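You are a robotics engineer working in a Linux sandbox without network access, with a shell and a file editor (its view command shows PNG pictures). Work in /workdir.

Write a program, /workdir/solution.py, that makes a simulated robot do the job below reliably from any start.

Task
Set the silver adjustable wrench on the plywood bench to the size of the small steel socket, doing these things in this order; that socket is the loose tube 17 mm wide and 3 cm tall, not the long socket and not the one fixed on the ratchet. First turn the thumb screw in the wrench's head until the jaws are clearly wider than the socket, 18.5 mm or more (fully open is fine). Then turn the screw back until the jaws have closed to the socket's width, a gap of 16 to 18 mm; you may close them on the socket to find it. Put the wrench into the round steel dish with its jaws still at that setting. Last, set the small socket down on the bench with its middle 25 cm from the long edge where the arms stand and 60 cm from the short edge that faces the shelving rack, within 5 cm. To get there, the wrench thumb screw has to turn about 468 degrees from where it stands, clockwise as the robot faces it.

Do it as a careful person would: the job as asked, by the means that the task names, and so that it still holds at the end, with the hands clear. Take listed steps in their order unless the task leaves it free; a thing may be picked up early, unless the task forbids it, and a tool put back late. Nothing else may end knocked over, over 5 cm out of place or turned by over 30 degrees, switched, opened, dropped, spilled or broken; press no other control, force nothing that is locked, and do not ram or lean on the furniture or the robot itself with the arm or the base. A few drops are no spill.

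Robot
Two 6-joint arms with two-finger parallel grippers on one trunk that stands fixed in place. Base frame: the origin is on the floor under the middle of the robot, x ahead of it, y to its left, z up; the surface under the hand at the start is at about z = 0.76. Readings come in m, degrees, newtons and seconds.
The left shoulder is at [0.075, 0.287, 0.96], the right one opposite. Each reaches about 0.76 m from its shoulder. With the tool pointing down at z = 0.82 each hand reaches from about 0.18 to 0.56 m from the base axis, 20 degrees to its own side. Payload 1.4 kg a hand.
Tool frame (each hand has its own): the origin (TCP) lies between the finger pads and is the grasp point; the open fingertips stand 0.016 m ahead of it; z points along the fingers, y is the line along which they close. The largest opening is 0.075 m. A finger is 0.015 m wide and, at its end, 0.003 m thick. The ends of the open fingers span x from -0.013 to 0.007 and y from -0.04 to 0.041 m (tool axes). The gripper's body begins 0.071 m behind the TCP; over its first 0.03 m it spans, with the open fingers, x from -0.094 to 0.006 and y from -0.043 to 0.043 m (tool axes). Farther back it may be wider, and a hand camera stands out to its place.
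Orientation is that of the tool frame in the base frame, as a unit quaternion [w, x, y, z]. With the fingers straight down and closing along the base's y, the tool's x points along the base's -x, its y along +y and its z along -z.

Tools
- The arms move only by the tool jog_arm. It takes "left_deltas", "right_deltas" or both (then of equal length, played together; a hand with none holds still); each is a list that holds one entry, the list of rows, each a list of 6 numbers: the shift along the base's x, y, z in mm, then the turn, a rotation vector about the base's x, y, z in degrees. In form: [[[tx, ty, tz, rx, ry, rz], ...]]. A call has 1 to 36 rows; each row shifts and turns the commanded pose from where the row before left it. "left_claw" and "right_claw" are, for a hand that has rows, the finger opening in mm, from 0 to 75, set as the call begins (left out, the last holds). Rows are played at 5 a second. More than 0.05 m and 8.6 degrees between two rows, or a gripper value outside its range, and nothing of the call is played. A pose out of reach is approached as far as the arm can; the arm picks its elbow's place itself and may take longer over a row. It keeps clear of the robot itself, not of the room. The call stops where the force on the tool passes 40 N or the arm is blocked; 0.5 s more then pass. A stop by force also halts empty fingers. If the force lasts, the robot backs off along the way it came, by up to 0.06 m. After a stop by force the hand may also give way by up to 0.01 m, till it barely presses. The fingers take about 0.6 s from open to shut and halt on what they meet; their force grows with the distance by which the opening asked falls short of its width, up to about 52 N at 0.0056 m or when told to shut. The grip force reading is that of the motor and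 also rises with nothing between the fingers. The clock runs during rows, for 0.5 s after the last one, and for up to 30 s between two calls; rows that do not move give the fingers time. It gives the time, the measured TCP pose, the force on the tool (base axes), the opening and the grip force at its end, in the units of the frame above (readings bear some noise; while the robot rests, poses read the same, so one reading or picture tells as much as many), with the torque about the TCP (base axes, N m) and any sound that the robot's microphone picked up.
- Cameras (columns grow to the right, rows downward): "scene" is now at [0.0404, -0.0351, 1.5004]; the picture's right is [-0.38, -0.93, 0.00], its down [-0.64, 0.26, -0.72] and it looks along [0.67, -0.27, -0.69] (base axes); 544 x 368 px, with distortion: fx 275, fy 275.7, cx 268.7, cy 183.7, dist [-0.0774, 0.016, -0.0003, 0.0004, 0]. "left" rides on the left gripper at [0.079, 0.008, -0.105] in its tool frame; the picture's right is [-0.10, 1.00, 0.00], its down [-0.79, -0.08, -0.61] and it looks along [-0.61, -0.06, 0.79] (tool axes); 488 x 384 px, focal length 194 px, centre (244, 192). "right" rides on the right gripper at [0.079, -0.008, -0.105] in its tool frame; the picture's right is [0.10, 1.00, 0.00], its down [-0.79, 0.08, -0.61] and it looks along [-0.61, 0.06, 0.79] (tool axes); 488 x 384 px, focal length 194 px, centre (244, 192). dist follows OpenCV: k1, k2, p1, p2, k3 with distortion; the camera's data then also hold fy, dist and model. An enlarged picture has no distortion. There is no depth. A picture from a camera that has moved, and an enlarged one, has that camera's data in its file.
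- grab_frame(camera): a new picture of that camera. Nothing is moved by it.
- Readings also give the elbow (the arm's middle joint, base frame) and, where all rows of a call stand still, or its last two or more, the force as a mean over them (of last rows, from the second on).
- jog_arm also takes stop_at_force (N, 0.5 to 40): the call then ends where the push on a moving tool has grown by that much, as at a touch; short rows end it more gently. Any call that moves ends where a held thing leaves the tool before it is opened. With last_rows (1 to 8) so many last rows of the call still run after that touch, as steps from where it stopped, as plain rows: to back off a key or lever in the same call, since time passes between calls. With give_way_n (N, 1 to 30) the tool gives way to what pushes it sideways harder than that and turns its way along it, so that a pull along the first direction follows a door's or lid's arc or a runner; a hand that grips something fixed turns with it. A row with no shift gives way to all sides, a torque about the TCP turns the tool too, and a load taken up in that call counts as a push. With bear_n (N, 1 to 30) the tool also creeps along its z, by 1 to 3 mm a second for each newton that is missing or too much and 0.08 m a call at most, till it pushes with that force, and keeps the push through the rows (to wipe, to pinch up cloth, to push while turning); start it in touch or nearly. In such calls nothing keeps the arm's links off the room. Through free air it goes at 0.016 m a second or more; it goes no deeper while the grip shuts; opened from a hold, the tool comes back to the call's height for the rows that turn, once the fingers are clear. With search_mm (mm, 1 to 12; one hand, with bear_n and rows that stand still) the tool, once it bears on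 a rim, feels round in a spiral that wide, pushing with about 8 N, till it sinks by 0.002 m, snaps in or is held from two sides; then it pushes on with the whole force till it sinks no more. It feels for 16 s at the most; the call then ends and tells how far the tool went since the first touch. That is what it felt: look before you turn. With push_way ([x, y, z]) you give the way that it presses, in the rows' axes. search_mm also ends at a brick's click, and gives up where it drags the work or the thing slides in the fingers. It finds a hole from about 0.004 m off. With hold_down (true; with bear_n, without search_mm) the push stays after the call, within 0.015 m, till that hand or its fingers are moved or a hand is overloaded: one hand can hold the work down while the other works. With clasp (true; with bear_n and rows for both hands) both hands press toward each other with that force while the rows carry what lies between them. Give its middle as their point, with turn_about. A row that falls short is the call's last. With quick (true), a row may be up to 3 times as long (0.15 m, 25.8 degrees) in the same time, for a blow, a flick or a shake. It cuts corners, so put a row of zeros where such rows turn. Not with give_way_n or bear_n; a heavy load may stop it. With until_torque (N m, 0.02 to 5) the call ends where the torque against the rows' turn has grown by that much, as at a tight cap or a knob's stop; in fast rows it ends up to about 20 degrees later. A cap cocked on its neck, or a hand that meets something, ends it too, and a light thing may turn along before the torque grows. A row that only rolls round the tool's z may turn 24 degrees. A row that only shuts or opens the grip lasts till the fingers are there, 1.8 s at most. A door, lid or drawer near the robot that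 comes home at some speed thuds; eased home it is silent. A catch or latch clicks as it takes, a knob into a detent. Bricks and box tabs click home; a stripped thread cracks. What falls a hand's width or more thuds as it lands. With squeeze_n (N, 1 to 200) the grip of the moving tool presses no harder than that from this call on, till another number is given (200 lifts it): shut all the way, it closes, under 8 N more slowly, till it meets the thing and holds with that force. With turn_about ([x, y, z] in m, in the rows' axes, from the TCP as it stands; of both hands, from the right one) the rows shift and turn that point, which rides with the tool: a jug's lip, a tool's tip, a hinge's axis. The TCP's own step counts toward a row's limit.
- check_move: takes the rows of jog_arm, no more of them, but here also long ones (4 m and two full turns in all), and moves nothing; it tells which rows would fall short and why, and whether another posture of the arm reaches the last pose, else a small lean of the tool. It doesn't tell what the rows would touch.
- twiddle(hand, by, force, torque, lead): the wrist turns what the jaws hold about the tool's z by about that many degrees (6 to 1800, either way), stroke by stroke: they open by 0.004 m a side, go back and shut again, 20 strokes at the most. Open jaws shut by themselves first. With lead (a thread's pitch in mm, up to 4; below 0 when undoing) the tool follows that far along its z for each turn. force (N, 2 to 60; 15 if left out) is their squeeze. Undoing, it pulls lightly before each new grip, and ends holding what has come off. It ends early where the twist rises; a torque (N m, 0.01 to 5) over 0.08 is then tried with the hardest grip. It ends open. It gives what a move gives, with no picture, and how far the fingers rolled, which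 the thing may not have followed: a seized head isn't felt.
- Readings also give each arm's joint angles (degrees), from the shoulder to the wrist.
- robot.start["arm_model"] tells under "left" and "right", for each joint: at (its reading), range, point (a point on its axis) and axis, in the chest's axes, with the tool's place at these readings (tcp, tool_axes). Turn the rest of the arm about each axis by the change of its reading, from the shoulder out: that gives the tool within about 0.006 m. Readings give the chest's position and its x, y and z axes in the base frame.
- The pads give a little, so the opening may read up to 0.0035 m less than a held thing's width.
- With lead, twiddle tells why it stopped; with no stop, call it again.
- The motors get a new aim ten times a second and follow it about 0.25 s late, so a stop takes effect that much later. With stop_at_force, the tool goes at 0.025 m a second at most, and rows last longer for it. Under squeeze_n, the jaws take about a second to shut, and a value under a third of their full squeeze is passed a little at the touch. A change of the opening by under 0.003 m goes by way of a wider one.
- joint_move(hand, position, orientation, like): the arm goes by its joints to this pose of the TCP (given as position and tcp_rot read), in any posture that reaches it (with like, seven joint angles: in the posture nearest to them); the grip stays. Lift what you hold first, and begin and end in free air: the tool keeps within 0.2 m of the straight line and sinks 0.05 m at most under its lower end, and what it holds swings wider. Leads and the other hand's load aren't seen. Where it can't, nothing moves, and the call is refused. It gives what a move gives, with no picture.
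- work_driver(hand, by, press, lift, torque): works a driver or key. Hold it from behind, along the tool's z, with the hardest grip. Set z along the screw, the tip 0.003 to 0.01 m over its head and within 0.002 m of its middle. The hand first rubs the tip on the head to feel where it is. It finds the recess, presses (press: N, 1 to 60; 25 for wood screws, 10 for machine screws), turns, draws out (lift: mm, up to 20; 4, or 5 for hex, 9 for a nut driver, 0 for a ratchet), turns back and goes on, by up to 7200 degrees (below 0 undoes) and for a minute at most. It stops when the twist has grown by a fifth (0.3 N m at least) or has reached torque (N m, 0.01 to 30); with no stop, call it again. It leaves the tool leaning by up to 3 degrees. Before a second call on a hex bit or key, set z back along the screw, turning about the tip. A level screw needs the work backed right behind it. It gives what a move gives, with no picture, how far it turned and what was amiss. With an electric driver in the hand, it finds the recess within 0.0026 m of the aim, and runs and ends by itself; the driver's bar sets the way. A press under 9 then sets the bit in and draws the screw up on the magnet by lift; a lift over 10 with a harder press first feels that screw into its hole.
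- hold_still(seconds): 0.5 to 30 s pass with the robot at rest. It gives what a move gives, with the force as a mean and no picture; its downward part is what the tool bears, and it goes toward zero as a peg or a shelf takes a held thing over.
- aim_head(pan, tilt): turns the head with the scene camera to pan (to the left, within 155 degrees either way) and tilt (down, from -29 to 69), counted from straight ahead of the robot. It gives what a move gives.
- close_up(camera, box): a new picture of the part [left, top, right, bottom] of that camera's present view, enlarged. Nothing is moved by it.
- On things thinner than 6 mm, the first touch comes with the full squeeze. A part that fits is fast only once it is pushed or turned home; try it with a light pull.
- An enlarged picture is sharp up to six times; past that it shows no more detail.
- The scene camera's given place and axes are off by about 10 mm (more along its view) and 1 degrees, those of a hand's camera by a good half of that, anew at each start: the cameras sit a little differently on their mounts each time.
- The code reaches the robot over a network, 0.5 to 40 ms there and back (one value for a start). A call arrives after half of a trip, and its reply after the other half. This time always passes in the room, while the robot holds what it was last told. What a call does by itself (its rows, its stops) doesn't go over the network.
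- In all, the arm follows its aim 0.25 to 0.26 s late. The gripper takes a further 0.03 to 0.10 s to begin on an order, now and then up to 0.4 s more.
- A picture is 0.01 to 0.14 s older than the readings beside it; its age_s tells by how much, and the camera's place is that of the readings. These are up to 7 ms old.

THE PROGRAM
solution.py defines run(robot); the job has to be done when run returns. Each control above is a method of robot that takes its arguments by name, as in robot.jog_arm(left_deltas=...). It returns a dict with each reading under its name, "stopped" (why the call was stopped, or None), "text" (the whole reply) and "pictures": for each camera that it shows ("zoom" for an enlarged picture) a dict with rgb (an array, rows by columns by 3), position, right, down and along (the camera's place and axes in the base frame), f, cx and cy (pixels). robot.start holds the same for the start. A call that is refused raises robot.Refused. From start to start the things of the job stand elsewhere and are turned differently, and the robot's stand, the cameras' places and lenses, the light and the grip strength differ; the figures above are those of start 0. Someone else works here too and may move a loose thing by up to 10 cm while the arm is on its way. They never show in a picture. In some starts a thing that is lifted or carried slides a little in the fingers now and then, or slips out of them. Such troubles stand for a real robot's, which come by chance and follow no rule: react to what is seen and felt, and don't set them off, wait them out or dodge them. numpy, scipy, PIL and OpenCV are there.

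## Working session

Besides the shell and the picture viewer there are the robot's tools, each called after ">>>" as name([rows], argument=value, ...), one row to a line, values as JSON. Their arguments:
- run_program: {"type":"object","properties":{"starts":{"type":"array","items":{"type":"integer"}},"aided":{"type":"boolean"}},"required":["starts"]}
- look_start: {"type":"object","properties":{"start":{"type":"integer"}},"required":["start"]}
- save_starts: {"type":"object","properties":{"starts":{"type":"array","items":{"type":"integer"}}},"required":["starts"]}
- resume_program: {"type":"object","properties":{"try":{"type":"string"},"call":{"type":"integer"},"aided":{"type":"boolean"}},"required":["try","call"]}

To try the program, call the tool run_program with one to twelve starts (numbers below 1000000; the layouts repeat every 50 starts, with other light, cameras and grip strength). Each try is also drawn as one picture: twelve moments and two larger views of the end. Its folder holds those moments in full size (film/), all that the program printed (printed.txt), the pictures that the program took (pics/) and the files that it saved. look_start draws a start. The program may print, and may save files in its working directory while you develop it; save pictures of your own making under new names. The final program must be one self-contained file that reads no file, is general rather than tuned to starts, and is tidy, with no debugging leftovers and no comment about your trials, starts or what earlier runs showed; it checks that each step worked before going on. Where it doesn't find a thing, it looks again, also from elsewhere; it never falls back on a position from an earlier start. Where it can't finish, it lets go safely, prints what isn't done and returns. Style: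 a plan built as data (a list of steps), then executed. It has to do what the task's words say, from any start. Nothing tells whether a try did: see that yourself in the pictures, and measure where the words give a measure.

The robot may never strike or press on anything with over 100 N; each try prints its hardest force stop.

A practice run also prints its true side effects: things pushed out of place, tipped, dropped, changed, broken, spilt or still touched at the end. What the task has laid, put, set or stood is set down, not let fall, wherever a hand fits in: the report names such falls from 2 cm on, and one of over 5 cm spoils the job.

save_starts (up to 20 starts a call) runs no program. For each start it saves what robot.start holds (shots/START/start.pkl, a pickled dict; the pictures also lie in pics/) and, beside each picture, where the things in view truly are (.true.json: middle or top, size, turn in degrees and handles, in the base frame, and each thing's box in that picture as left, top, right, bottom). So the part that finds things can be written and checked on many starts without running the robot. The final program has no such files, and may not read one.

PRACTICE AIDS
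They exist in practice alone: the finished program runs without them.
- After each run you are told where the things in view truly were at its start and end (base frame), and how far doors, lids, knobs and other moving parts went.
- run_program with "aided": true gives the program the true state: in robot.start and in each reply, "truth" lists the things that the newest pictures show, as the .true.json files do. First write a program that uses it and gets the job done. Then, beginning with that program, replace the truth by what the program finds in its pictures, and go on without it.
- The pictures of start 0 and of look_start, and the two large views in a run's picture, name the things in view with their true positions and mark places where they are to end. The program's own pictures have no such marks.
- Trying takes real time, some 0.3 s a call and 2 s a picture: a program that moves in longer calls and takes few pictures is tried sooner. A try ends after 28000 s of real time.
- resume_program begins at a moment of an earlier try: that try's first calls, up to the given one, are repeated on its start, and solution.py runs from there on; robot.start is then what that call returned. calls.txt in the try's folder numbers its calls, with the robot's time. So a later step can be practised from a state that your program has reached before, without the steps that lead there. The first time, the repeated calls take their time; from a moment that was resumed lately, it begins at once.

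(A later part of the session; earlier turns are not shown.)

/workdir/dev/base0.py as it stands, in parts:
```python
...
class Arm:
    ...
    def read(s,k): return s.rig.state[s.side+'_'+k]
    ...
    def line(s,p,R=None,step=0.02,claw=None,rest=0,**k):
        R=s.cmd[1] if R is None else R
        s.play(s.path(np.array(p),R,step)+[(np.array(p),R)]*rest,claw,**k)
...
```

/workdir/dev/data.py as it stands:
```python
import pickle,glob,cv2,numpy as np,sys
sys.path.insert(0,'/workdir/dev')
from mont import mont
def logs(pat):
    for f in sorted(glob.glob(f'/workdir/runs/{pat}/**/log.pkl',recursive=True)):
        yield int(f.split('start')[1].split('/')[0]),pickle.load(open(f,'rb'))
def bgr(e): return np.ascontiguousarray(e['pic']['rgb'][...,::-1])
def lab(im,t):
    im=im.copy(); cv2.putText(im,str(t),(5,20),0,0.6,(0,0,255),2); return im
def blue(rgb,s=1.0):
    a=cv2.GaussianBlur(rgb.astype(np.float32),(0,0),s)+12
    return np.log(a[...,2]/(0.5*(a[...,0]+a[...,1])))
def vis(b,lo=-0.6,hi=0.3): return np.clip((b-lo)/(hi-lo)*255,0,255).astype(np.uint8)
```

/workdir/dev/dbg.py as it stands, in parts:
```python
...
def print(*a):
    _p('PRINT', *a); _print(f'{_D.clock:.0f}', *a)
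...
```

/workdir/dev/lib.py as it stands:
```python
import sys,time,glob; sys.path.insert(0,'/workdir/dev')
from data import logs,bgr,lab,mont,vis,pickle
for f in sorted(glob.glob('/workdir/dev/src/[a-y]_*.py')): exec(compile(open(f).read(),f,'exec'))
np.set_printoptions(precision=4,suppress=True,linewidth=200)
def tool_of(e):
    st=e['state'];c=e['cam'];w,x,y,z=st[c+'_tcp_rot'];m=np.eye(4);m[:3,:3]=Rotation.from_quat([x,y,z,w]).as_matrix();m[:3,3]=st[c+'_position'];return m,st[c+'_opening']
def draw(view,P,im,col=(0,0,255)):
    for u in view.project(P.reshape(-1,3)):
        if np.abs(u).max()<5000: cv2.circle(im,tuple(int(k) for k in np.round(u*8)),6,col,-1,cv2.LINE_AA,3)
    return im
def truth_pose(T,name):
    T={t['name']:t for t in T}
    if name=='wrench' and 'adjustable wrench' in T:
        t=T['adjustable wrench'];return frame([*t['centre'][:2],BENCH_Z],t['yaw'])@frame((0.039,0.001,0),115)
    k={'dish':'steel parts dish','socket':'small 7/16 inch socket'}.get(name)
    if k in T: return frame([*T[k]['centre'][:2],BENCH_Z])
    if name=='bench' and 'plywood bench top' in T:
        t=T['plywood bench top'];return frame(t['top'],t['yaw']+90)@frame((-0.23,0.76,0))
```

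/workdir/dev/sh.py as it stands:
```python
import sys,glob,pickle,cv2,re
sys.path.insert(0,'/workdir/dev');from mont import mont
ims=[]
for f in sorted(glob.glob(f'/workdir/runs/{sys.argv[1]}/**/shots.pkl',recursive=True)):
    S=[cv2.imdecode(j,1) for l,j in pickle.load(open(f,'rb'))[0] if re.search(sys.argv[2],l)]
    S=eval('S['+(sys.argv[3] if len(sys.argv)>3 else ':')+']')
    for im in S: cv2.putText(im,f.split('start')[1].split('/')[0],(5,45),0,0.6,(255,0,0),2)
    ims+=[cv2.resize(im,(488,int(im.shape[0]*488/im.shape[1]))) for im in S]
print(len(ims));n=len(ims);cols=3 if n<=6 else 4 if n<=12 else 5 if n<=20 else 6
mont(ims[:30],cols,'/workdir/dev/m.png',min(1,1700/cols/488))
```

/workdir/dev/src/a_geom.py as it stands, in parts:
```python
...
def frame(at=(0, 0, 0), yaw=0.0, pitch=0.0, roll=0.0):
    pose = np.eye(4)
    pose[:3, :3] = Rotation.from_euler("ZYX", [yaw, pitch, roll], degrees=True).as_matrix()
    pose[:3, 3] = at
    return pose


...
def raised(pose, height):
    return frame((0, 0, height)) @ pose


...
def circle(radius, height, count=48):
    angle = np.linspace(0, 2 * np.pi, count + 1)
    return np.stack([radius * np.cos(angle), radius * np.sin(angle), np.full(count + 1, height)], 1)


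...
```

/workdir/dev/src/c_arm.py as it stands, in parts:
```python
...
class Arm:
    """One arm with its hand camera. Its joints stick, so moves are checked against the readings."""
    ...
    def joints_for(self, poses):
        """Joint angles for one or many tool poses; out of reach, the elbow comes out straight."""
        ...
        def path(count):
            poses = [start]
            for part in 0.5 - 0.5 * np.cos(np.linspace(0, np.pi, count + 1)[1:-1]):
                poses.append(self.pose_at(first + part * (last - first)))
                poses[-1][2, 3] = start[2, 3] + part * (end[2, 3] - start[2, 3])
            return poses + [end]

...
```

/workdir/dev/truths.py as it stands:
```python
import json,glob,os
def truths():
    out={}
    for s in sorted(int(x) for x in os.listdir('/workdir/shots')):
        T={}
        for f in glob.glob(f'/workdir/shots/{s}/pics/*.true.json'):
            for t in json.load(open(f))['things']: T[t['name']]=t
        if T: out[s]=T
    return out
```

>>> run_program(starts=[8,151,153,161,193,122], aided=true)

```text
start 8: the program ran to its end; ended at 479 s after 660 calls; force stops 0; side effects: none; picture: runs/015_start8/film.png
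truly, at the start (base frame, m): wrench thumb screw middle [0.416, -0.057, 0.765], turned to 1657.1 degrees (shut 0.0, open 2276.0); adjustable wrench middle [0.393, -0.025, 0.765], turned -56.0 degrees; steel parts dish middle [0.394, -0.254, 0.781], turned 118.0 degrees; small 7/16 inch socket middle [0.479, -0.037, 0.774], turned -39.0 degrees; plywood bench top top [0.45, 0.01, 0.76], turned -90.0 degrees; wrench sliding jaw middle [0.434, -0.066, 0.766], slid to 0.0157 (shut 0.0, open 0.022)
truly, at the end (base frame, m): wrench thumb screw middle [0.342, -0.089, 0.765], turned to 1643.9 degrees (shut 0.0, open 2276.0); adjustable wrench middle [0.336, -0.05, 0.765], turned -83.0 degrees; steel parts dish middle [0.394, -0.254, 0.781], turned 118.0 degrees; plywood bench top top [0.45, 0.01, 0.76], turned -90.0 degrees; wrench sliding jaw middle [0.355, -0.106, 0.766], slid to 0.0155 (shut 0.0, open 0.022)
truly, parts that move: wrench thumb screw turns from 0 (shut) to 2276 (open) degrees: 1657.1 at the start, 1593.9 to 1756.2 on the way, 1643.9 at the end; wrench sliding jaw slides from 0 (shut) to 22 (open) mm: 15.7 at the start, 15.1 to 16.6 on the way, 15.5 at the end

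start 151: the program ran to its end; ended at 387 s after 424 calls; force stops 0; side effects: none; picture: runs/015_start151/film.png
truly, at the start (base frame, m): adjustable wrench middle [0.425, 0.044, 0.765], turned -17.0 degrees; steel parts dish middle [0.593, -0.192, 0.781], turned 61.0 degrees; small 7/16 inch socket middle [0.546, -0.075, 0.774], turned 24.0 degrees; plywood bench top top [0.559, 0.078, 0.76], turned -45.0 degrees
truly, at the end (base frame, m): wrench thumb screw middle [0.366, 0.042, 0.765], turned to 1640.0 degrees (shut 0.0, open 2276.0); adjustable wrench middle [0.353, 0.079, 0.765], turned -72.0 degrees; steel parts dish middle [0.593, -0.192, 0.781], turned 61.0 degrees; small 7/16 inch socket middle [0.546, -0.075, 0.774], turned 24.0 degrees; plywood bench top top [0.559, 0.078, 0.76], turned -45.0 degrees; short 5/8 inch socket middle [0.484, 0.636, 0.802], turned -45.0 degrees; deep 9/16 inch socket middle [0.53, 0.603, 0.792], turned -33.0 degrees
truly, parts that move: wrench sliding jaw slides from 0 (shut) to 22 (open) mm: 15.7 at the start, 14.9 to 15.8 on the way, 15.5 at the end; wrench thumb screw turns from 0 (shut) to 2276 (open) degrees: 1657.1 at the start, 1578.5 to 1675.5 on the way, 1640 at the end
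221 Setback while trying to exp: the wrench's jaws are not in sight
254 Setback while trying to exp: the wrench's jaws are not in sight
285 Setback while trying to exp: the wrench's jaws are not in sight
317 Setback while trying to exp: the wrench's jaws are not in sight
348 Setback while trying to exp: the wrench's jaws are not in sight
379 Setback while trying to exp: the wrench's jaws are not in sight
387 Not done: exp; close the jaws to the socket's width; put the wrench into the dish; set the socket down at its place; take the hands away

start 153: the program ran to its end; ended at 509 s after 680 calls; force stops 1, the hardest at 40 N; side effects: none; picture: runs/015_start153/film.png
truly, at the start (base frame, m): adjustable wrench middle [0.517, 0.086, 0.765], turned -134.0 degrees; steel parts dish middle [0.624, -0.176, 0.781], turned 150.0 degrees; small 7/16 inch socket middle [0.482, -0.144, 0.774], turned -88.0 degrees; plywood bench top top [0.55, 0.06, 0.76], turned -90.0 degrees
truly, at the end (base frame, m): wrench thumb screw middle [0.42, -0.075, 0.765], turned to 1552.7 degrees (shut 0.0, open 2276.0); adjustable wrench middle [0.414, -0.037, 0.765], turned -82.0 degrees; steel parts dish middle [0.624, -0.176, 0.781], turned 150.0 degrees; small 7/16 inch socket middle [0.482, -0.144, 0.774], turned -88.0 degrees; plywood bench top top [0.55, 0.06, 0.76], turned -90.0 degrees; wrench sliding jaw middle [0.432, -0.092, 0.766], slid to 0.0147 (shut 0.0, open 0.022)
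truly, parts that move: wrench thumb screw turns from 0 (shut) to 2276 (open) degrees: 1657.1 at the start, 1503.2 to 1668 on the way, 1552.7 at the end; wrench sliding jaw slides from 0 (shut) to 22 (open) mm: 15.7 at the start, 14.2 to 15.8 on the way, 14.7 at the end
30 Setback while trying to exp: the left arm stopped: stopped in row 2 (left hand): the force on the tool passed its limit at 40 N (the readings are from after the stop); the commanded pose is now the measured one

start 161: the program ran to its end; ended at 446 s after 632 calls; force stops 0; side effects: none; picture: runs/015_start161/film.png
truly, at the start (base frame, m): adjustable wrench middle [0.459, 0.155, 0.765], turned -126.0 degrees; steel parts dish middle [0.425, -0.161, 0.781], turned 44.0 degrees; small 7/16 inch socket middle [0.366, -0.015, 0.774], turned -47.0 degrees; plywood bench top top [0.5, 0.06, 0.76], turned -90.0 degrees; wrench sliding jaw middle [0.436, 0.102, 0.766], slid to 0.0157 (shut 0.0, open 0.022)
truly, at the end (base frame, m): wrench thumb screw middle [0.427, 0.126, 0.765], turned to 1699.5 degrees (shut 0.0, open 2276.0); adjustable wrench middle [0.452, 0.156, 0.765], turned -130.0 degrees; steel parts dish middle [0.425, -0.161, 0.781], turned 44.0 degrees; small 7/16 inch socket middle [0.366, -0.015, 0.774], turned -47.0 degrees; plywood bench top top [0.5, 0.06, 0.76], turned -90.0 degrees; wrench sliding jaw middle [0.424, 0.105, 0.766], slid to 0.0161 (shut 0.0, open 0.022)
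truly, parts that move: wrench sliding jaw slides from 0 (shut) to 22 (open) mm: 15.7 at the start, 15.1 to 16.3 on the way, 16.1 at the end; wrench thumb screw turns from 0 (shut) to 2276 (open) degrees: 1657.1 at the start, 1594.4 to 1720.7 on the way, 1699.5 at the end

start 193: the program ran to its end; ended at 493 s after 666 calls; force stops 0; side effects: none; picture: runs/015_start193/film.png
truly, at the start (base frame, m): adjustable wrench middle [0.521, 0.061, 0.765], turned -133.0 degrees; steel parts dish middle [0.353, -0.098, 0.781], turned 82.0 degrees; small 7/16 inch socket middle [0.536, -0.077, 0.774], turned -52.0 degrees; plywood bench top top [0.5, 0.01, 0.76], turned -90.0 degrees; wrench sliding jaw middle [0.491, 0.011, 0.766], slid to 0.0157 (shut 0.0, open 0.022)
truly, at the end (base frame, m): wrench thumb screw middle [0.399, 0.337, 0.765], turned to 1693.4 degrees (shut 0.0, open 2276.0); adjustable wrench middle [0.415, 0.372, 0.765], turned -116.0 degrees; steel parts dish middle [0.353, -0.098, 0.781], turned 82.0 degrees; small 7/16 inch socket middle [0.536, -0.077, 0.774], turned -52.0 degrees; plywood bench top top [0.5, 0.01, 0.76], turned -90.0 degrees; wrench sliding jaw middle [0.401, 0.316, 0.766], slid to 0.016 (shut 0.0, open 0.022)
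truly, parts that move: wrench sliding jaw slides from 0 (shut) to 22 (open) mm: 15.7 at the start, 14.8 to 16 on the way, 16 at the end; wrench thumb screw turns from 0 (shut) to 2276 (open) degrees: 1657.1 at the start, 1569.3 to 1696.3 on the way, 1693.4 at the end; hose connector release collar slides from 0 (shut) to 4 (open) mm: -0 at the start, -0 to -0 on the way, -0 at the end; ratchet square drive turns from 0 (shut) to 360 (open) degrees: -0 at the start, -0 to -0 on the way, -0 at the end

start 122: the program ran to its end; ended at 479 s after 667 calls; force stops 0; side effects: none; picture: runs/015_start122/film.png
truly, at the start (base frame, m): adjustable wrench middle [0.455, 0.079, 0.765], turned -45.0 degrees; steel parts dish middle [0.458, -0.186, 0.781], turned -73.0 degrees; small 7/16 inch socket middle [0.334, -0.119, 0.774], turned 74.0 degrees; plywood bench top top [0.5, 0.06, 0.76], turned -90.0 degrees
truly, at the end (base frame, m): wrench thumb screw middle [0.395, -0.03, 0.765], turned to 1680.7 degrees (shut 0.0, open 2276.0); adjustable wrench middle [0.385, 0.007, 0.765], turned -75.0 degrees; steel parts dish middle [0.458, -0.186, 0.781], turned -73.0 degrees; small 7/16 inch socket middle [0.334, -0.119, 0.774], turned 74.0 degrees; plywood bench top top [0.5, 0.06, 0.76], turned -90.0 degrees; wrench sliding jaw middle [0.41, -0.045, 0.766], slid to 0.0159 (shut 0.0, open 0.022)
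truly, parts that move: wrench thumb screw turns from 0 (shut) to 2276 (open) degrees: 1657.1 at the start, 1564.3 to 1711.3 on the way, 1680.7 at the end; wrench sliding jaw slides from 0 (shut) to 22 (open) mm: 15.7 at the start, 14.8 to 16.2 on the way, 15.9 at the end
```

```bash
cd /workdir; cat > dev/an1.py <<'E'
import pickle,glob,sys,numpy as np
import matplotlib; matplotlib.use('Agg'); import matplotlib.pyplot as plt
np.set_printoptions(precision=1,suppress=True,linewidth=220)
R=[]
for f in sorted(glob.glob(f'/workdir/runs/{sys.argv[1]}_*/**/rec.pkl',recursive=True)):
    for r in pickle.load(open(f,'rb')): r['s']=f.split('start')[1].split('/')[0]; R.append(r)
print(len(R))
fig,ax=plt.subplots(3,4,figsize=(17,10))
for r in R:
    w=r['way']; j=(0 if w<0 else 2)+(r['op']>0); y=r['v1'][1,3]*1000*w; tr=r['tr']
    ax[0,j].scatter(y,-w*tr[-1,3],c={-7:'r',0:'k',7:'b'}[r['pitch']],s=r['press']*3000)
    ax[0,j].scatter(y,-w*tr[1,3],c='g',marker='x',s=15)
    ax[1,j].scatter(y,r['drag'][1]*w,c={-7:'r',0:'k',7:'b'}[r['pitch']],s=r['press']*3000)
    ax[2,j].scatter(tr[0,1]*w,y,c={-7:'r',0:'k',7:'b'}[r['pitch']],s=r['press']*3000)
    ax[0,j].set_title(f"way {w} op {r['op']}: turn vs seen landing");ax[1,j].set_title('drag');ax[2,j].set_title('seen landing vs hover reading')
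for a in ax.flat: a.grid(True)
plt.tight_layout(); plt.savefig('/workdir/dev/m.png',dpi=95)
for s in sorted({r['s'] for r in R}):
    Q=[r for r in R if r['s']==s]
    print(s,Q[0]['side'],'seen z',np.nanpercentile([r['v1'][2,3]*1000 for r in Q],[10,50,90]),'read z',np.percentile([r['tr'][1,2] for r in Q],[10,50,90]),'hover z',np.percentile([r['tr'][0,2] for r in Q],[10,50,90]),'seen x',np.nanpercentile([(r['v1'][0,3]-r['x0'])*1000 for r in Q],[10,50,90]),'seen-read y',np.nanpercentile([r['v1'][1,3]*1000-r['tr'][1,1] for r in Q],[10,50,90]),
      'roll',np.nanmedian([np.degrees(r['v1'][1,2]) for r in Q]).round(1),'pitch',np.nanmedian([np.degrees(r['v1'][0,2])+r['pitch'] for r in Q]).round(1))
E
python3 dev/an1.py 015
```

```text
Traceback (most recent call last):
  File "/workdir/dev/an1.py", line 2, in <module>
    import matplotlib; matplotlib.use('Agg'); import matplotlib.pyplot as plt
    ^^^^^^^^^^^^^^^^^
ModuleNotFoundError: No module named 'matplotlib'
```

```bash
cd /workdir; cat > dev/plot.py <<'E'
import numpy as np,cv2
def scatter(pts,title,xr,yr,W=420,H=300):
    im=np.full((H,W,3),255,np.uint8)
    X=lambda x:int(30+(x-xr[0])/(xr[1]-xr[0])*(W-40)); Y=lambda y:int(H-20-(y-yr[0])/(yr[1]-yr[0])*(H-45))
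    for x in np.arange(xr[0],xr[1]+1e-9,xr[2]): cv2.line(im,(X(x),Y(yr[0])),(X(x),Y(yr[1])),(215,)*3 if abs(x)>1e-9 else (120,)*3); cv2.putText(im,f'{x:g}',(X(x)-8,H-5),0,.35,(0,0,0))
    for y in np.arange(yr[0],yr[1]+1e-9,yr[2]): cv2.line(im,(X(xr[0]),Y(y)),(X(xr[1]),Y(y)),(215,)*3 if abs(y)>1e-9 else (120,)*3); cv2.putText(im,f'{y:g}',(0,Y(y)+3),0,.35,(0,0,0))
    for x,y,c,r in pts:
        if np.isfinite(x+y): cv2.circle(im,(X(np.clip(x,*xr[:2])),Y(np.clip(y,*yr[:2]))),int(r),c,-1 if r<3 else 2,cv2.LINE_AA)
    cv2.putText(im,title,(30,15),0,.45,(0,0,0)); return im
E
python3 - <<'E'
s=open('/workdir/dev/an1.py').read()
a=s.index('import matplotlib');b=s.index('np.set_print')
s=s[:a]+"sys.path.insert(0,'/workdir/dev');from plot import *\n"+s[b:]
a=s.index('fig,ax');b=s.index('for s in sorted({')
s=s[:a]+'''cols=[]
for w in (-1,1):
  for op in (0,1):
    Q=[r for r in R if r['way']==w and (r['op']>0)==op]; C=lambda r:({-7:(0,0,255),0:(0,0,0),7:(255,0,0)}[r['pitch']],2+r['press']*250); y=lambda r:r['v1'][1,3]*1000*w
    cols.append(np.vstack([scatter([(y(r),-w*r['tr'][-1,3],*C(r)) for r in Q]+[(y(r),-w*r['tr'][1,3],(0,170,0),2) for r in Q],f'way {w} op {op}: turn vs seen landing',(-6,6,1),(-60,100,20)),
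      scatter([(y(r),r['drag'][1]*w,*C(r)) for r in Q],'drag',(-6,6,1),(-2,10,2)),scatter([(r['tr'][0,1]*w,y(r),*C(r)) for r in Q],'seen landing vs hover reading',(-6,6,1),(-6,6,1))]))
cv2.imwrite('/workdir/dev/m.png',np.hstack(cols))
'''+s[b:]
open('/workdir/dev/an1.py','w').write(s)
E
python3 dev/an1.py 015
```

```text
181
122 right seen z [2.2 2.7 3.4] read z [0.9 1.7 2.7] hover z [ 6.3 11.  17.2] seen x [0.2 3.1 6.1] seen-read y [-0.5  0.1  1.1] roll -0.1 pitch 0.6
151 right seen z [4.7 4.7 4.7] read z [2.3 2.3 2.3] hover z [17.2 17.2 17.2] seen x [1.7 1.7 1.7] seen-read y [-1.1 -1.1 -1.1] roll 0.3 pitch 2.4
153 right seen z [1.4 2.5 4.2] read z [-0.1  1.3  2.8] hover z [ 4.6 12.8 16.5] seen x [0.9 3.7 6.1] seen-read y [-1.5 -0.5  0.6] roll 0.1 pitch 0.7
161 left seen z [5.  5.6 6.3] read z [3.6 4.4 5.5] hover z [ 8.8 13.  15.8] seen x [1.3 2.7 5.1] seen-read y [-0.8  0.1  1.1] roll -0.2 pitch 1.3
193 left seen z [2.8 3.6 4.9] read z [1.1 2.1 3.5] hover z [ 9.9 13.5 16.6] seen x [1.6 3.9 5.3] seen-read y [-0.7 -0.2  0.3] roll -0.2 pitch 0.6
8 right seen z [2.1 2.8 3.7] read z [0.3 1.5 2.2] hover z [ 8.5 12.1 18. ] seen x [2.  4.8 6.1] seen-read y [-0.7 -0.   0.4] roll -0.1 pitch 0.7
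```

View /workdir/dev/m.png

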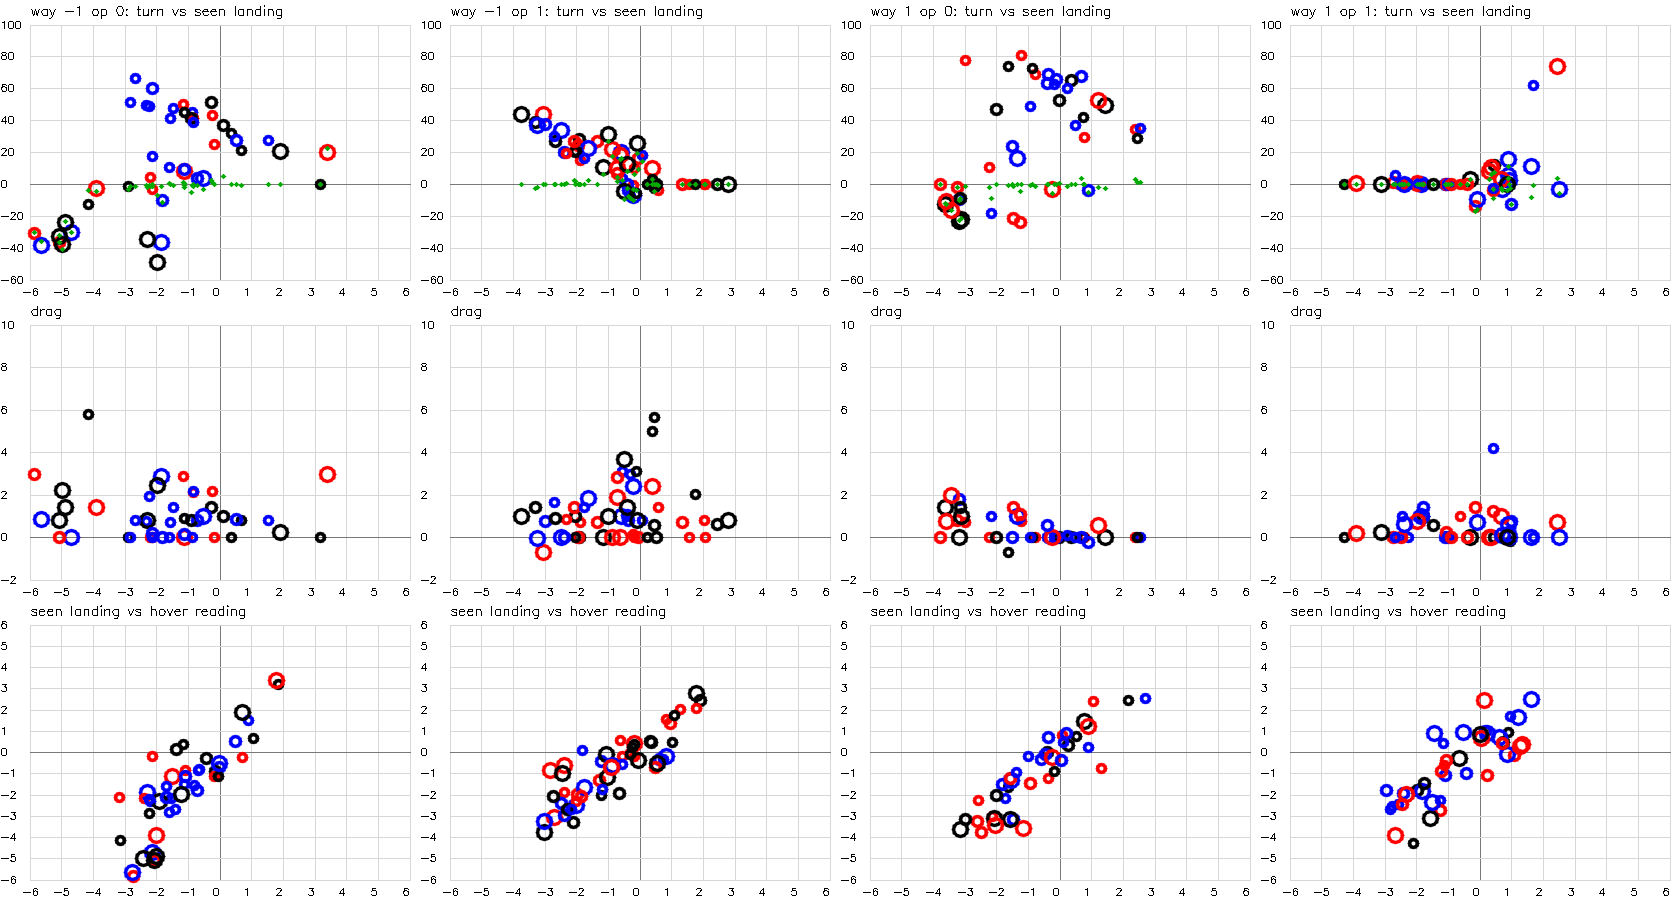

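```bash
cd /workdir; python3 - <<'E'
import pickle,glob,sys,numpy as np
np.set_printoptions(precision=1,suppress=True,linewidth=220)
R=[]
for f in sorted(glob.glob(f'/workdir/runs/015_*/**/rec.pkl',recursive=True)):
    for r in pickle.load(open(f,'rb')): r['s']=f.split('start')[1].split('/')[0]; R.append(r)
for w in (-1,1):
  Q=sorted([r for r in R if r['op']==0 and r['way']==w and -3<r['v1'][1,3]*1000*w<1.2],key=lambda r:r['v1'][1,3]*w)
  for r in Q:
    tr=r['tr'];print(f"{r['s']:>3} w{w} p{r['press']*1000:2.0f} pit{r['pitch']:+d} x{r['v1'][0,3]*1000:4.1f} y{r['v1'][1,3]*1000*w:4.1f}>{r['v2'][1,3]*1000*w:4.1f} dz{(r['v2'][2,3]-r['v1'][2,3])*1000:4.1f} Fz{tr[1:8,6].mean():4.1f}", 'ang',(-w*tr[1:,3]).round().astype(int),'y',w*tr[1:9,1])
E
```

```text
153 w-1 p 8 pit+0 x 6.0 y-2.9>-2.5 dz-0.0 Fz 3.5 ang [-3 -4 -4 -4 -4 -4 -3 -2 -2] y [-3.4 -2.  -1.4 -1.  -0.7 -0.2  0.1  0.7]
  8 w-1 p 8 pit+7 x 2.3 y-2.8> 1.8 dz 0.3 Fz 4.5 ang [-1 -2 -2 -2 -2  1 21 51 51] y [-2.2 -1.  -0.6 -0.6 -0.2  0.2  2.2  4.7]
  8 w-1 p 8 pit+7 x 2.3 y-2.7> 3.3 dz-0.7 Fz 3.5 ang [-2 -2 -2 -2 -2 -1 20 66 66] y [-2.9 -2.2 -1.2 -0.8 -0.3  0.   2.1  6.9]
122 w-1 p 8 pit+7 x 5.0 y-2.3> 3.9 dz-0.3 Fz 2.9 ang [-1 -1 -1  0 18 49 50 50 50] y [-2.  -1.7 -1.4 -1.1  0.6  5.2  6.   6.9]
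153 w-1 p22 pit+0 x 8.1 y-2.3>-5.0 dz-1.9 Fz 7.6 ang [ -2 -37 -37 -37 -37 -37 -37 -37 -35] y [-2.4 -3.6 -2.7 -2.6 -2.2 -2.1 -1.9 -1.7]
193 w-1 p 8 pit+7 x 5.9 y-2.2> 2.8 dz 1.0 Fz 4.3 ang [-1 -1 -1 -1  1 22 48 49 49] y [-2.3 -2.  -1.6 -1.4 -0.8  0.9  4.5  5.2]
122 w-1 p 8 pit-7 x 6.8 y-2.2>-2.4 dz-0.2 Fz 3.1 ang [-1 -2 -2 -2 -2 -2 -2  0  4] y [-2.2 -1.5 -0.   0.1  0.5  0.7  1.   1.4]
153 w-1 p 8 pit+7 x 6.8 y-2.1>-0.7 dz-0.5 Fz 4.6 ang [-1 -1 -1 -1 -1 13 15 17 17] y [-2.2 -1.7 -1.5 -0.9 -0.6  0.6  1.   1.4]
161 w-1 p14 pit+7 x 1.6 y-2.1> 3.1 dz 0.0 Fz 6.5 ang [ 0  0  0  1 12 14 16 60 60] y [-1.7 -0.6  0.3  0.8  1.8  2.4  2.8  6.9]
122 w-1 p 8 pit-7 x 2.0 y-2.1>-2.5 dz-0.2 Fz 4.2 ang [-2 -2 -3 -4 -4 -5 -5 -4 -3] y [-3.3 -2.3 -1.9 -1.1 -1.1 -0.8 -0.1  0.1]
153 w-1 p22 pit+0 x 2.0 y-2.0>-4.9 dz-1.1 Fz 8.9 ang [ -7 -10 -13 -50 -50 -50 -50 -50 -49] y [-2.2 -1.2 -0.7 -2.1 -1.9 -1.7 -1.5 -1.3]
122 w-1 p22 pit+7 x 2.6 y-1.9>-4.7 dz-1.1 Fz 6.9 ang [ -1 -36 -36 -36 -36 -36 -36 -36 -36] y [-1.2 -3.3 -3.2 -3.  -2.9 -2.4 -2.2 -1.9]
153 w-1 p14 pit+7 x 5.8 y-1.8>-1.9 dz-0.2 Fz 6.5 ang [-11 -12 -12 -12 -12 -12 -12 -11 -10] y [-2.8 -0.8 -0.7 -0.5 -0.2  0.4  0.5  0.9]
153 w-1 p 8 pit+7 x 3.3 y-1.6>-0.8 dz-0.3 Fz 3.8 ang [ 0  0  0  1  8  8  9 10 10] y [-2.4 -1.6 -0.4  0.6  1.   1.3  1.7  2.1]
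122 w-1 p 8 pit+7 x 6.8 y-1.5> 3.4 dz 0.1 Fz 3.2 ang [ 0  0  0  0  0  2  3 41 42] y [-1.4 -0.6  0.3  1.5  1.6  1.8  2.3  7.3]
122 w-1 p 8 pit+7 x 3.7 y-1.5> 3.6 dz 0.3 Fz 3.1 ang [-1 -1 -1  0  2 26 47 48 48] y [-0.2  0.9  1.   1.1  1.4  3.9  7.3  8. ]
193 w-1 p 8 pit-7 x 4.5 y-1.1> 3.4 dz-0.7 Fz 6.9 ang [ 1  1  1  2  4  6  8 50 50] y [-0.7  0.4  0.9  1.2  2.   2.3  2.7  6.5]
193 w-1 p 8 pit+0 x 2.4 y-1.1> 3.2 dz 0.4 Fz 5.5 ang [-2 -2 -2 -2  1 10 45 45 45] y [-1.   0.6  1.1  1.4  1.8  2.8  5.9  6.2]
  8 w-1 p14 pit+7 x 4.9 y-1.1>-0.8 dz-0.2 Fz 6.5 ang [1 1 2 4 5 6 7 9 9] y [-1.6 -0.1  0.2  1.1  1.5  1.7  1.9  2.3]
122 w-1 p22 pit-7 x 9.4 y-1.1>-0.3 dz-0.3 Fz 9.0 ang [-1 -1 -1 -1 -1  0  2  8  8] y [-1.1 -0.6 -0.4  0.2  0.5  0.5  1.   1.6]
193 w-1 p14 pit+0 x 7.5 y-0.9> 3.0 dz-0.4 Fz 7.5 ang [-5 -5 -5 -5 -4 -3  3 41 41] y [-0.9 -0.5 -0.2  0.1  0.7  1.   1.7  5. ]
122 w-1 p 8 pit+7 x 6.8 y-0.9> 3.1 dz-0.5 Fz 3.7 ang [ 0 -1 -1 -1 -1 -1  1 44 45] y [-0.7 -0.3  1.2  1.5  1.8  2.1  2.4  6. ]
122 w-1 p 8 pit-7 x-2.4 y-0.8> 3.8 dz-0.6 Fz 4.3 ang [-1 -3 -3 -3 -3 -2 37 41 41] y [-1.1 -1.1 -0.8 -0.3 -0.1  0.2  3.8  5.6]
  8 w-1 p 8 pit+7 x 4.7 y-0.8> 3.1 dz 0.1 Fz 3.7 ang [ 0  0 12 13 15 38 39 39 39] y [-1.6 -0.5  0.8  1.1  1.8  5.2  5.6  6.8]
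153 w-1 p14 pit+7 x 9.4 y-0.7>-0.3 dz-0.3 Fz 5.2 ang [-1 -1 -1 -1 -1  0  0  2  4] y [-1.3 -0.5  0.7  1.4  1.5  1.9  2.2  3. ]
193 w-1 p22 pit+7 x 4.5 y-0.5> 0.2 dz 1.4 Fz10.6 ang [-3 -3 -3 -3 -2 -1  0  3  3] y [-0.8 -0.6 -0.3  0.2  0.6  1.   1.2  1.6]
122 w-1 p14 pit+0 x 7.8 y-0.3> 3.8 dz-0.2 Fz 5.1 ang [ 3  3  4  5  7  9 51 51 52] y [-0.3  0.3  0.4  0.7  1.2  1.6  5.   5.2]
  8 w-1 p 8 pit-7 x 4.9 y-0.2> 3.4 dz-0.9 Fz 5.6 ang [ 1  1  2  3  5  7 43 43 43] y [-0.4  0.7  1.8  2.2  2.4  2.8  6.   7.2]
122 w-1 p 8 pit-7 x 1.0 y-0.2> 1.9 dz-0.5 Fz 3.1 ang [ 0  0  0  0  0 16 18 25 25] y [-1.7 -1.4 -0.2  0.   0.4  2.1  2.4  3.2]
161 w-1 p14 pit+0 x 7.4 y 0.1> 3.0 dz-0.8 Fz 6.7 ang [ 5  8 18 38 38 38 38 38 37] y [0.6 1.5 2.5 4.1 4.3 4.6 4.8 5.1]
161 w-1 p 8 pit+0 x 1.0 y 0.4> 2.9 dz-0.4 Fz 4.5 ang [ 0  0  2 17 32 32 32 32 32] y [-0.8  0.2  0.6  2.2  3.4  3.8  3.8  4.1]
193 w-1 p14 pit+7 x 8.9 y 0.5> 3.0 dz 1.5 Fz 5.7 ang [ 0  2 10 29 29 29 29 28 28] y [0.5 1.3 1.9 4.  4.3 4.7 5.1 5.1]
153 w-1 p 8 pit+0 x 5.3 y 0.7> 3.5 dz-0.2 Fz 4.5 ang [-1 -1 -1 -1 -1  0  2 21 21] y [0.2 0.7 1.7 2.5 3.1 3.2 3.6 6.9]
122 w1 p 8 pit-7 x 7.9 y-3.0> 6.6 dz-0.4 Fz 3.4 ang [-1 -1 -1 -1  5 23 29 78 78] y [-3.7 -2.4 -1.8 -1.7 -0.6  1.   2.   8.7]
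  8 w1 p 8 pit-7 x 4.6 y-2.2>-1.1 dz-0.2 Fz 4.5 ang [-2 -2 -2 -2 -2 -1  6 10 10] y [-2.5 -1.1 -0.8 -0.   0.4  0.7  1.4  2. ]
161 w1 p 8 pit+7 x 2.5 y-2.2>-2.8 dz-0.8 Fz 4.6 ang [ -9 -18 -18 -19 -19 -19 -19 -19 -18] y [-2.5 -2.9 -2.6 -2.4 -2.1 -1.7 -1.4 -1.1]
  8 w1 p14 pit+0 x 8.3 y-2.0> 2.1 dz-0.4 Fz 6.5 ang [ 0  0  0  0  0  3 13 47 47] y [-1.4 -0.2 -0.1  0.5  0.7  1.2  2.2  5.3]
122 w1 p 8 pit+0 x 3.0 y-1.6> 5.0 dz-1.0 Fz 4.0 ang [-1 -1 -1 -1  1 13 74 74 74] y [-1.3 -1.1 -0.9 -0.8 -0.3  1.1  6.2  6.4]
153 w1 p14 pit+7 x 7.4 y-1.5> 0.4 dz 0.8 Fz 5.0 ang [ 0  0  0  3 16 18 20 23 24] y [-1.4 -1.  -0.7 -0.3  1.2  1.7  2.2  2.6]
  8 w1 p14 pit-7 x 9.6 y-1.5>-3.0 dz-0.4 Fz 8.6 ang [ -1  -2  -3  -9 -22 -22 -22 -22 -21] y [-1.8 -1.1  0.   0.1 -0.6 -0.2 -0.   0.3]
193 w1 p22 pit+7 x 7.8 y-1.3> 0.4 dz 0.1 Fz 9.3 ang [ 0  0  0  0  0  6 14 16 16] y [-1.   0.6  1.3  1.5  2.1  2.5  3.6  4. ]
193 w1 p14 pit-7 x 4.0 y-1.2>-2.7 dz-0.9 Fz 8.1 ang [ -4  -7 -10 -16 -24 -24 -24 -24 -24] y [-1.4 -1.   0.1  0.  -0.3  0.1  0.4  0.7]
161 w1 p 8 pit-7 x 5.0 y-1.2> 5.9 dz-1.8 Fz 5.0 ang [ 0  0  0 15 18 20 23 81 81] y [-0.9 -0.2  0.7  2.4  2.9  2.9  3.7  8.6]
  8 w1 p 8 pit+7 x 6.4 y-0.9> 7.0 dz-1.8 Fz 3.0 ang [-1 -1 -1 -1  0 30 48 49 49] y [-1.3 -0.5  0.2  1.1  1.3  4.2  7.4  9.2]
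161 w1 p 8 pit+0 x 7.6 y-0.9> 5.3 dz-1.7 Fz 5.0 ang [ 0  0  0  1  5  6 42 72 72] y [-0.8 -0.3  0.8  1.5  2.1  2.3  5.5  8.3]
161 w1 p 8 pit-7 x 5.1 y-0.8> 6.2 dz-1.6 Fz 5.7 ang [-1 -2 -5 -6 -6 -3  3 69 69] y [-0.4  0.6  1.1  1.4  1.7  2.2  2.9  8.9]
  8 w1 p14 pit+7 x 4.2 y-0.4> 5.4 dz-2.2 Fz 5.1 ang [ 0  0  0 18 21 63 63 63 63] y [-0.6 -0.2  0.1  2.   2.3  6.7  7.2  7.2]
193 w1 p14 pit+7 x 6.6 y-0.3> 5.9 dz-3.7 Fz 6.4 ang [ 0  0  0  0 18 22 69 69 69] y [-0.4  0.1  0.5  0.7  2.6  3.2  7.5  7.7]
  8 w1 p22 pit-7 x 6.0 y-0.2> 0.5 dz 0.4 Fz13.4 ang [-6 -6 -6 -6 -6 -5 -4 -3 -3] y [-0.3  1.5  1.8  2.1  2.3  2.9  3.1  3.4]
122 w1 p 8 pit+7 x 3.0 y-0.2> 4.9 dz-2.0 Fz 3.8 ang [ 0  0  1  2  6 62 62 63 63] y [-0.1  0.1  0.4  1.2  1.5  5.9  6.2  6.8]
  8 w1 p14 pit+7 x 5.4 y-0.1> 2.6 dz 0.1 Fz 5.8 ang [ 0  0  0  0  1  3  3 36 66] y [-0.   1.6  2.1  2.7  3.1  3.6  4.   6.8]
122 w1 p14 pit+0 x 0.7 y-0.0> 4.7 dz-1.1 Fz 5.9 ang [ 0  1  2 12 53 53 53 53 53] y [0.3 1.2 2.4 3.4 6.8 7.1 7.4 7.8]
193 w1 p 8 pit+7 x 2.2 y 0.2> 5.3 dz-1.2 Fz 4.6 ang [-1 -1 -1 -1  2 60 60 60 60] y [1.  1.4 1.7 1.9 2.7 7.4 7.6 7.9]
193 w1 p14 pit+0 x 3.5 y 0.4> 5.6 dz-1.5 Fz 8.7 ang [ 0  0  0 65 65 65 65 65 65] y [1.1 1.4 1.8 6.6 7.1 7.8 8.1 8.2]
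193 w1 p 8 pit+7 x 6.6 y 0.5> 5.7 dz-1.1 Fz 4.6 ang [ 0  0  1  2 14 36 37 37 37] y [0.5 1.2 2.  3.  4.3 6.3 8.6 8.9]
193 w1 p14 pit+7 x 5.3 y 0.7> 5.7 dz-2.3 Fz 6.2 ang [ 4  5  6  7  8 10 67 67 68] y [1.3 1.4 2.6 2.9 3.  3.5 8.2 8.5]
122 w1 p 8 pit+0 x 0.5 y 0.7> 4.6 dz-0.2 Fz 3.7 ang [ 0  0  0  0  0  1 42 42 42] y [0.5 1.5 2.5 3.1 3.5 3.7 7.3 7.5]
122 w1 p 8 pit-7 x 2.0 y 0.8> 5.8 dz-1.5 Fz 2.9 ang [ 0  0  0  3 23 29 29 29 29] y [0.2 1.3 2.1 2.8 4.7 7.9 7.9 8. ]
161 w1 p14 pit+7 x 5.7 y 0.9> 0.9 dz 0.3 Fz 7.9 ang [-5 -6 -6 -6 -5 -5 -4 -4 -4] y [-0.2  1.1  1.9  2.2  2.6  2.6  3.   3.4]
```

```bash
cd /workdir; sed -n 5,22p runs/015_start153/log.txt | cut -c1-260; sed -n 5,16p runs/013_start153/log.txt | cut -c1-260;  python3 dev/sh.py '01[35]_start1[52][1352]' 'NO' '0:3'
```

```text
  15.8 #13 scan dish 0.56 0.99 [ 618.3 -180.6  760.1] err [-5.7 -4.6  0.1] 
  15.8 #13 scan wrench 1.00 0.99 [488.   54.5 760.1] err [-2.6 -2.8  0.1] yaw 0.7 gap 15.98 true 15.65
  15.8 #13 scan socket 1.00 1.00 [ 478.6 -146.8  759.9] err [-3.4 -2.8 -0.1] 
  15.8 #13 leg wrench left [508.4  80.5 776. ] p0 y-132 -> [403.5 -21.6 776. ] p0 y-79 last
  26.3 #16 look wrench 0.87 0.92 [491.1  41.3 760.1] err [  0.5 -16.    0.1] yaw -1.1 
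  28.4 #19 look wrench 1.00 0.87 [490.6  43.7 760.2] err [  0.  -13.5   0.2] yaw -1.0 gap 15.25 true 15.65
  29.6 #20 >> stopped in row 2 (left hand): the force on the tool passed its limit at 40 N (the readings are from after the stop); the commanded pose is now the measured one ['stops so far: 1, the hardest at 40 N', 'stopped in row 2 (left hand): the force on t
  29.6 #20 PRINT Setback while trying to exp: the left arm stopped: stopped in row 2 (left hand): the force on the tool passed its limit at 40 N (the readings are from after the stop); the commanded pose is now the measured one
  31.2 #21 >> None ['stops so far: 1, the hardest at 40 N']
  38.9 #22 >> None ['stops so far: 1, the hardest at 40 N']
  40.8 #23 >> None ['stops so far: 1, the hardest at 40 N']
  40.8 #24 scan dish 0.88 0.98 [ 621.9 -193.3  760.6] err [ -2.1 -17.3   0.6] 
  40.8 #24 scan wrench 1.00 1.00 [491.4  41.4 760.1] err [  0.8 -15.8   0.1] yaw 0.7 gap 15.92 true 15.65
  40.8 #24 scan socket 1.00 1.00 [ 481.1 -160.2  759.9] err [ -0.9 -16.2  -0.1] 
  40.8 #24 leg wrench left [511.7  67.5 776. ] p0 y-132 -> [403.5 -21.6 776. ] p0 y-79 last
  49.9 #25 >> None ['stops so far: 1, the hardest at 40 N']
  51.8 #26 >> None ['stops so far: 1, the hardest at 40 N']
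  51.8 #27 look wrench 1.00 0.93 [491.3  41.3 759.1] err [  0.7 -16.   -0.9] yaw -1.4 gap 15.88 true 15.65
  15.7 #13 scan dish 0.56 0.99 [ 618.3 -180.7  760. ] err [-5.7 -4.7  0. ] 
  15.7 #13 scan wrench 1.00 1.00 [488.1  54.5 760.1] err [-2.5 -2.8  0.1] yaw 0.6 gap 16.02 true 15.65
  15.7 #13 scan socket 1.00 1.00 [ 478.4 -146.9  759.9] err [-3.6 -2.9 -0.1] 
  15.7 #13 leg wrench left [508.5  80.5 776. ] p0 y-132 -> [403.5 -21.6 776. ] p0 y-79 last
  26.6 #16 look wrench 0.87 0.91 [490.8  41.2 761.5] err [  0.2 -16.1   1.5] yaw -0.7 
  28.7 #19 look wrench 1.00 0.87 [490.   43.5 761.6] err [ -0.6 -13.8   1.6] yaw -0.7 gap 15.29 true 15.65
  35.8 #27 fingers to 0.0 0.0142 at [503.   75.2 777.6] aim [  1.4  -0.2 -26.5]
  35.8 #27 leg wrench left [511.2  67.2 776. ] p0 y-132 -> [403.5 -21.6 776. ] p0 y-79 last
  46.3 #37 touch 28.0>29.4 24.0>22.9 20.0>21.0 16.0>20.7 12.0>20.5 8.0>19.1 4.0>18.1 [2.7, -4.3, 7.0]
  48.1 #38 fingers to 0.04 0.0402 at [411.2 -21.5 778.9] aim [ -7.7  -0.1 -14.9]
  57.6 #42 scan dish 0.70 0.98 [ 621.1 -193.3  760.8] err [ -2.9 -17.3   0.8] 
  57.6 #42 scan wrench 1.00 1.00 [417.1 -52.  760.5] err [ -0.3 -15.9   0.5] yaw 0.8 gap 15.78 true 15.65
14
```

View /workdir/dev/m.png

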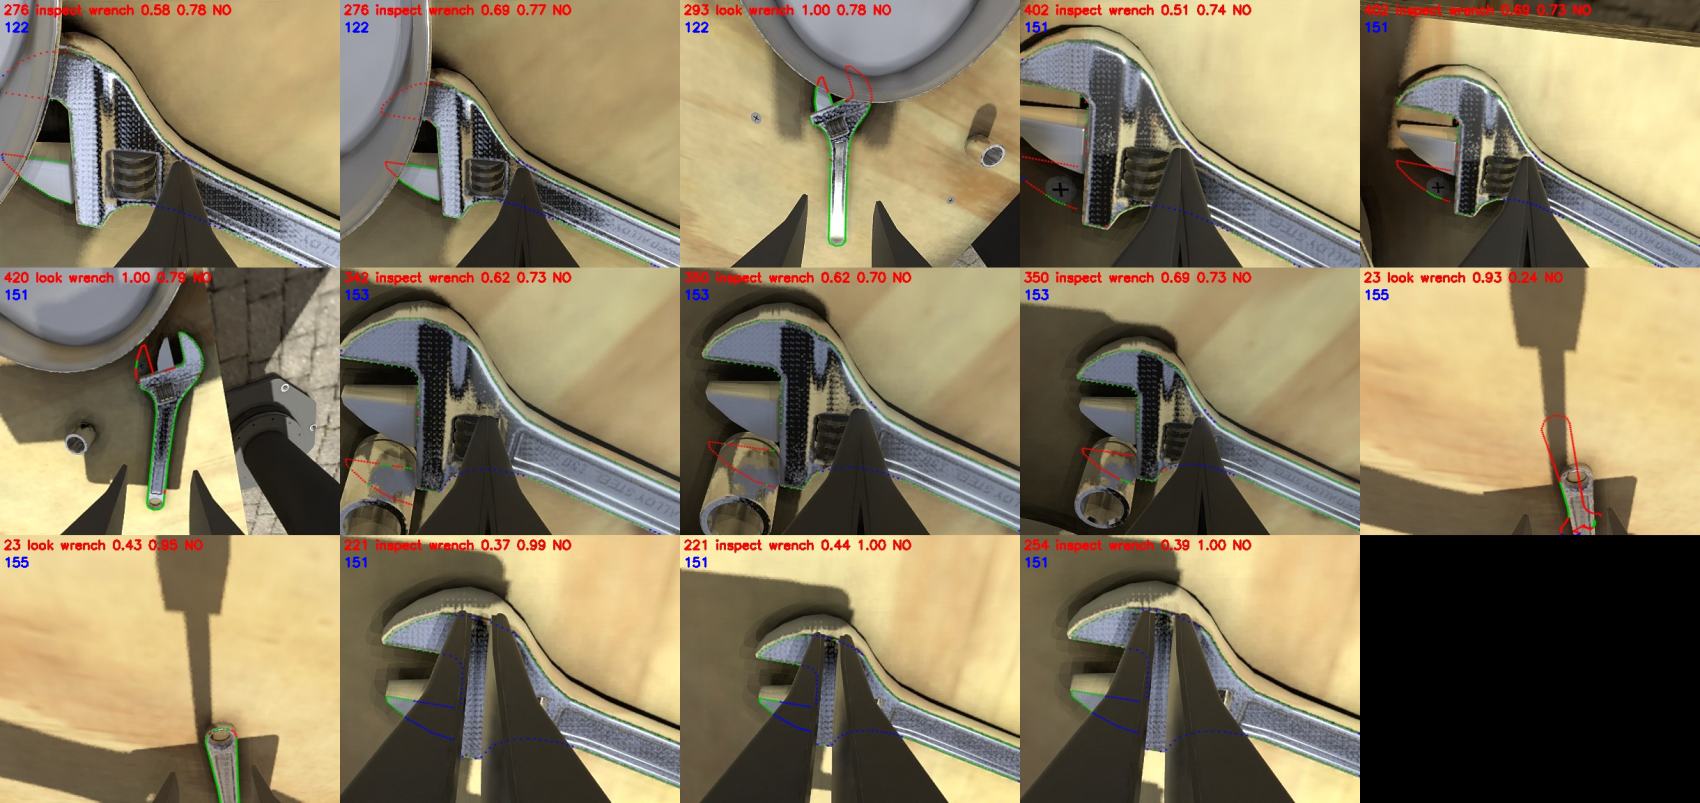

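```bash
cd /workdir; cat dev/t4.py; cat > /tmp/q.py <<'E'
exec(open('/workdir/dev/lib.py').read())
class Rb: pass
for s,p,pit,yaw in ((153,(508.4,67,776),0,-132),(153,(619.9,65.3,779),29,-74)):
    r=Rb(); r.start=pickle.load(open(f'/workdir/shots/{s if pit==0 else 5}/start.pkl','rb')); a=Arm(r,'left')
    T=frame(np.array(p)/1000,yaw)@frame(pitch=180-pit)
    for h in (0,0.022,0.07): print(a.joints_for(raised(T,h)).round(0))
E
python3 /tmp/q.py
```

```text
exec(open('/workdir/dev/lib.py').read())
from truths import truths
T=truths()
class Rb: pass
errs=[]
for s,t in T.items():
    rb=Rb();rb.start=pickle.load(open(f'/workdir/shots/{s}/start.pkl','rb'))
    job=Job(rb)
    errs.append([np.abs(a.pose_at(a.joints_for(a.pose))-a.pose).max() for a in job.arms]+[np.abs(np.abs(a.joints_for(a.pose))-np.abs(np.array(rb.start[a.side+'_joint angles'])[[0,1,3,4,5,6]]-[0,0,0,0,90,0])).max() for a in job.arms])
    job.things={n:truth_pose(t.values(),n) for n in SHAPES};job.bench=truth_pose(t.values(),'bench')
    out=[]
    def move(name,goals):
        t0=time.time();leg=first_leg(name,*goals(),job.things,job.bench,job.arms)
        a=leg.start@leg.hold;b=leg.end@leg.hold
        out.append(f"{name[0]}{leg.arm.side[0].upper()} p{np.degrees(np.arcsin(-a[2,0])):.0f}/{np.degrees(np.arcsin(-b[2,0])):.0f} l{np.degrees(np.arcsin(a[2,1])):.0f} e{leg.arm.ease(a):.1f}/{leg.arm.ease(b):.1f}"+('' if leg.last else ' VIA'))
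        job.things[name]=leg.end;return leg.last
    job.move=move;job.survey=lambda:None
    try:
        arm=job.lay_out_wrench();out.append('['+arm.side+']');job.stow_wrench();job.place_socket(0.25,0.6)
    except Setback as e: out.append(str(e))
    print(s,' | '.join(out))
print(np.max(errs,0))
[-32.  62.  57.  61.   0. 100.]
[-32.  60.  55.  64.   0. 100.]
[-32.  58.  49.  73.   0. 100.]
[-19.  84.  14.  64. -23.  51.]
[-19.  82.  14.  67. -23.  51.]
[-19.  77.  14.  72. -23.  51.]
```

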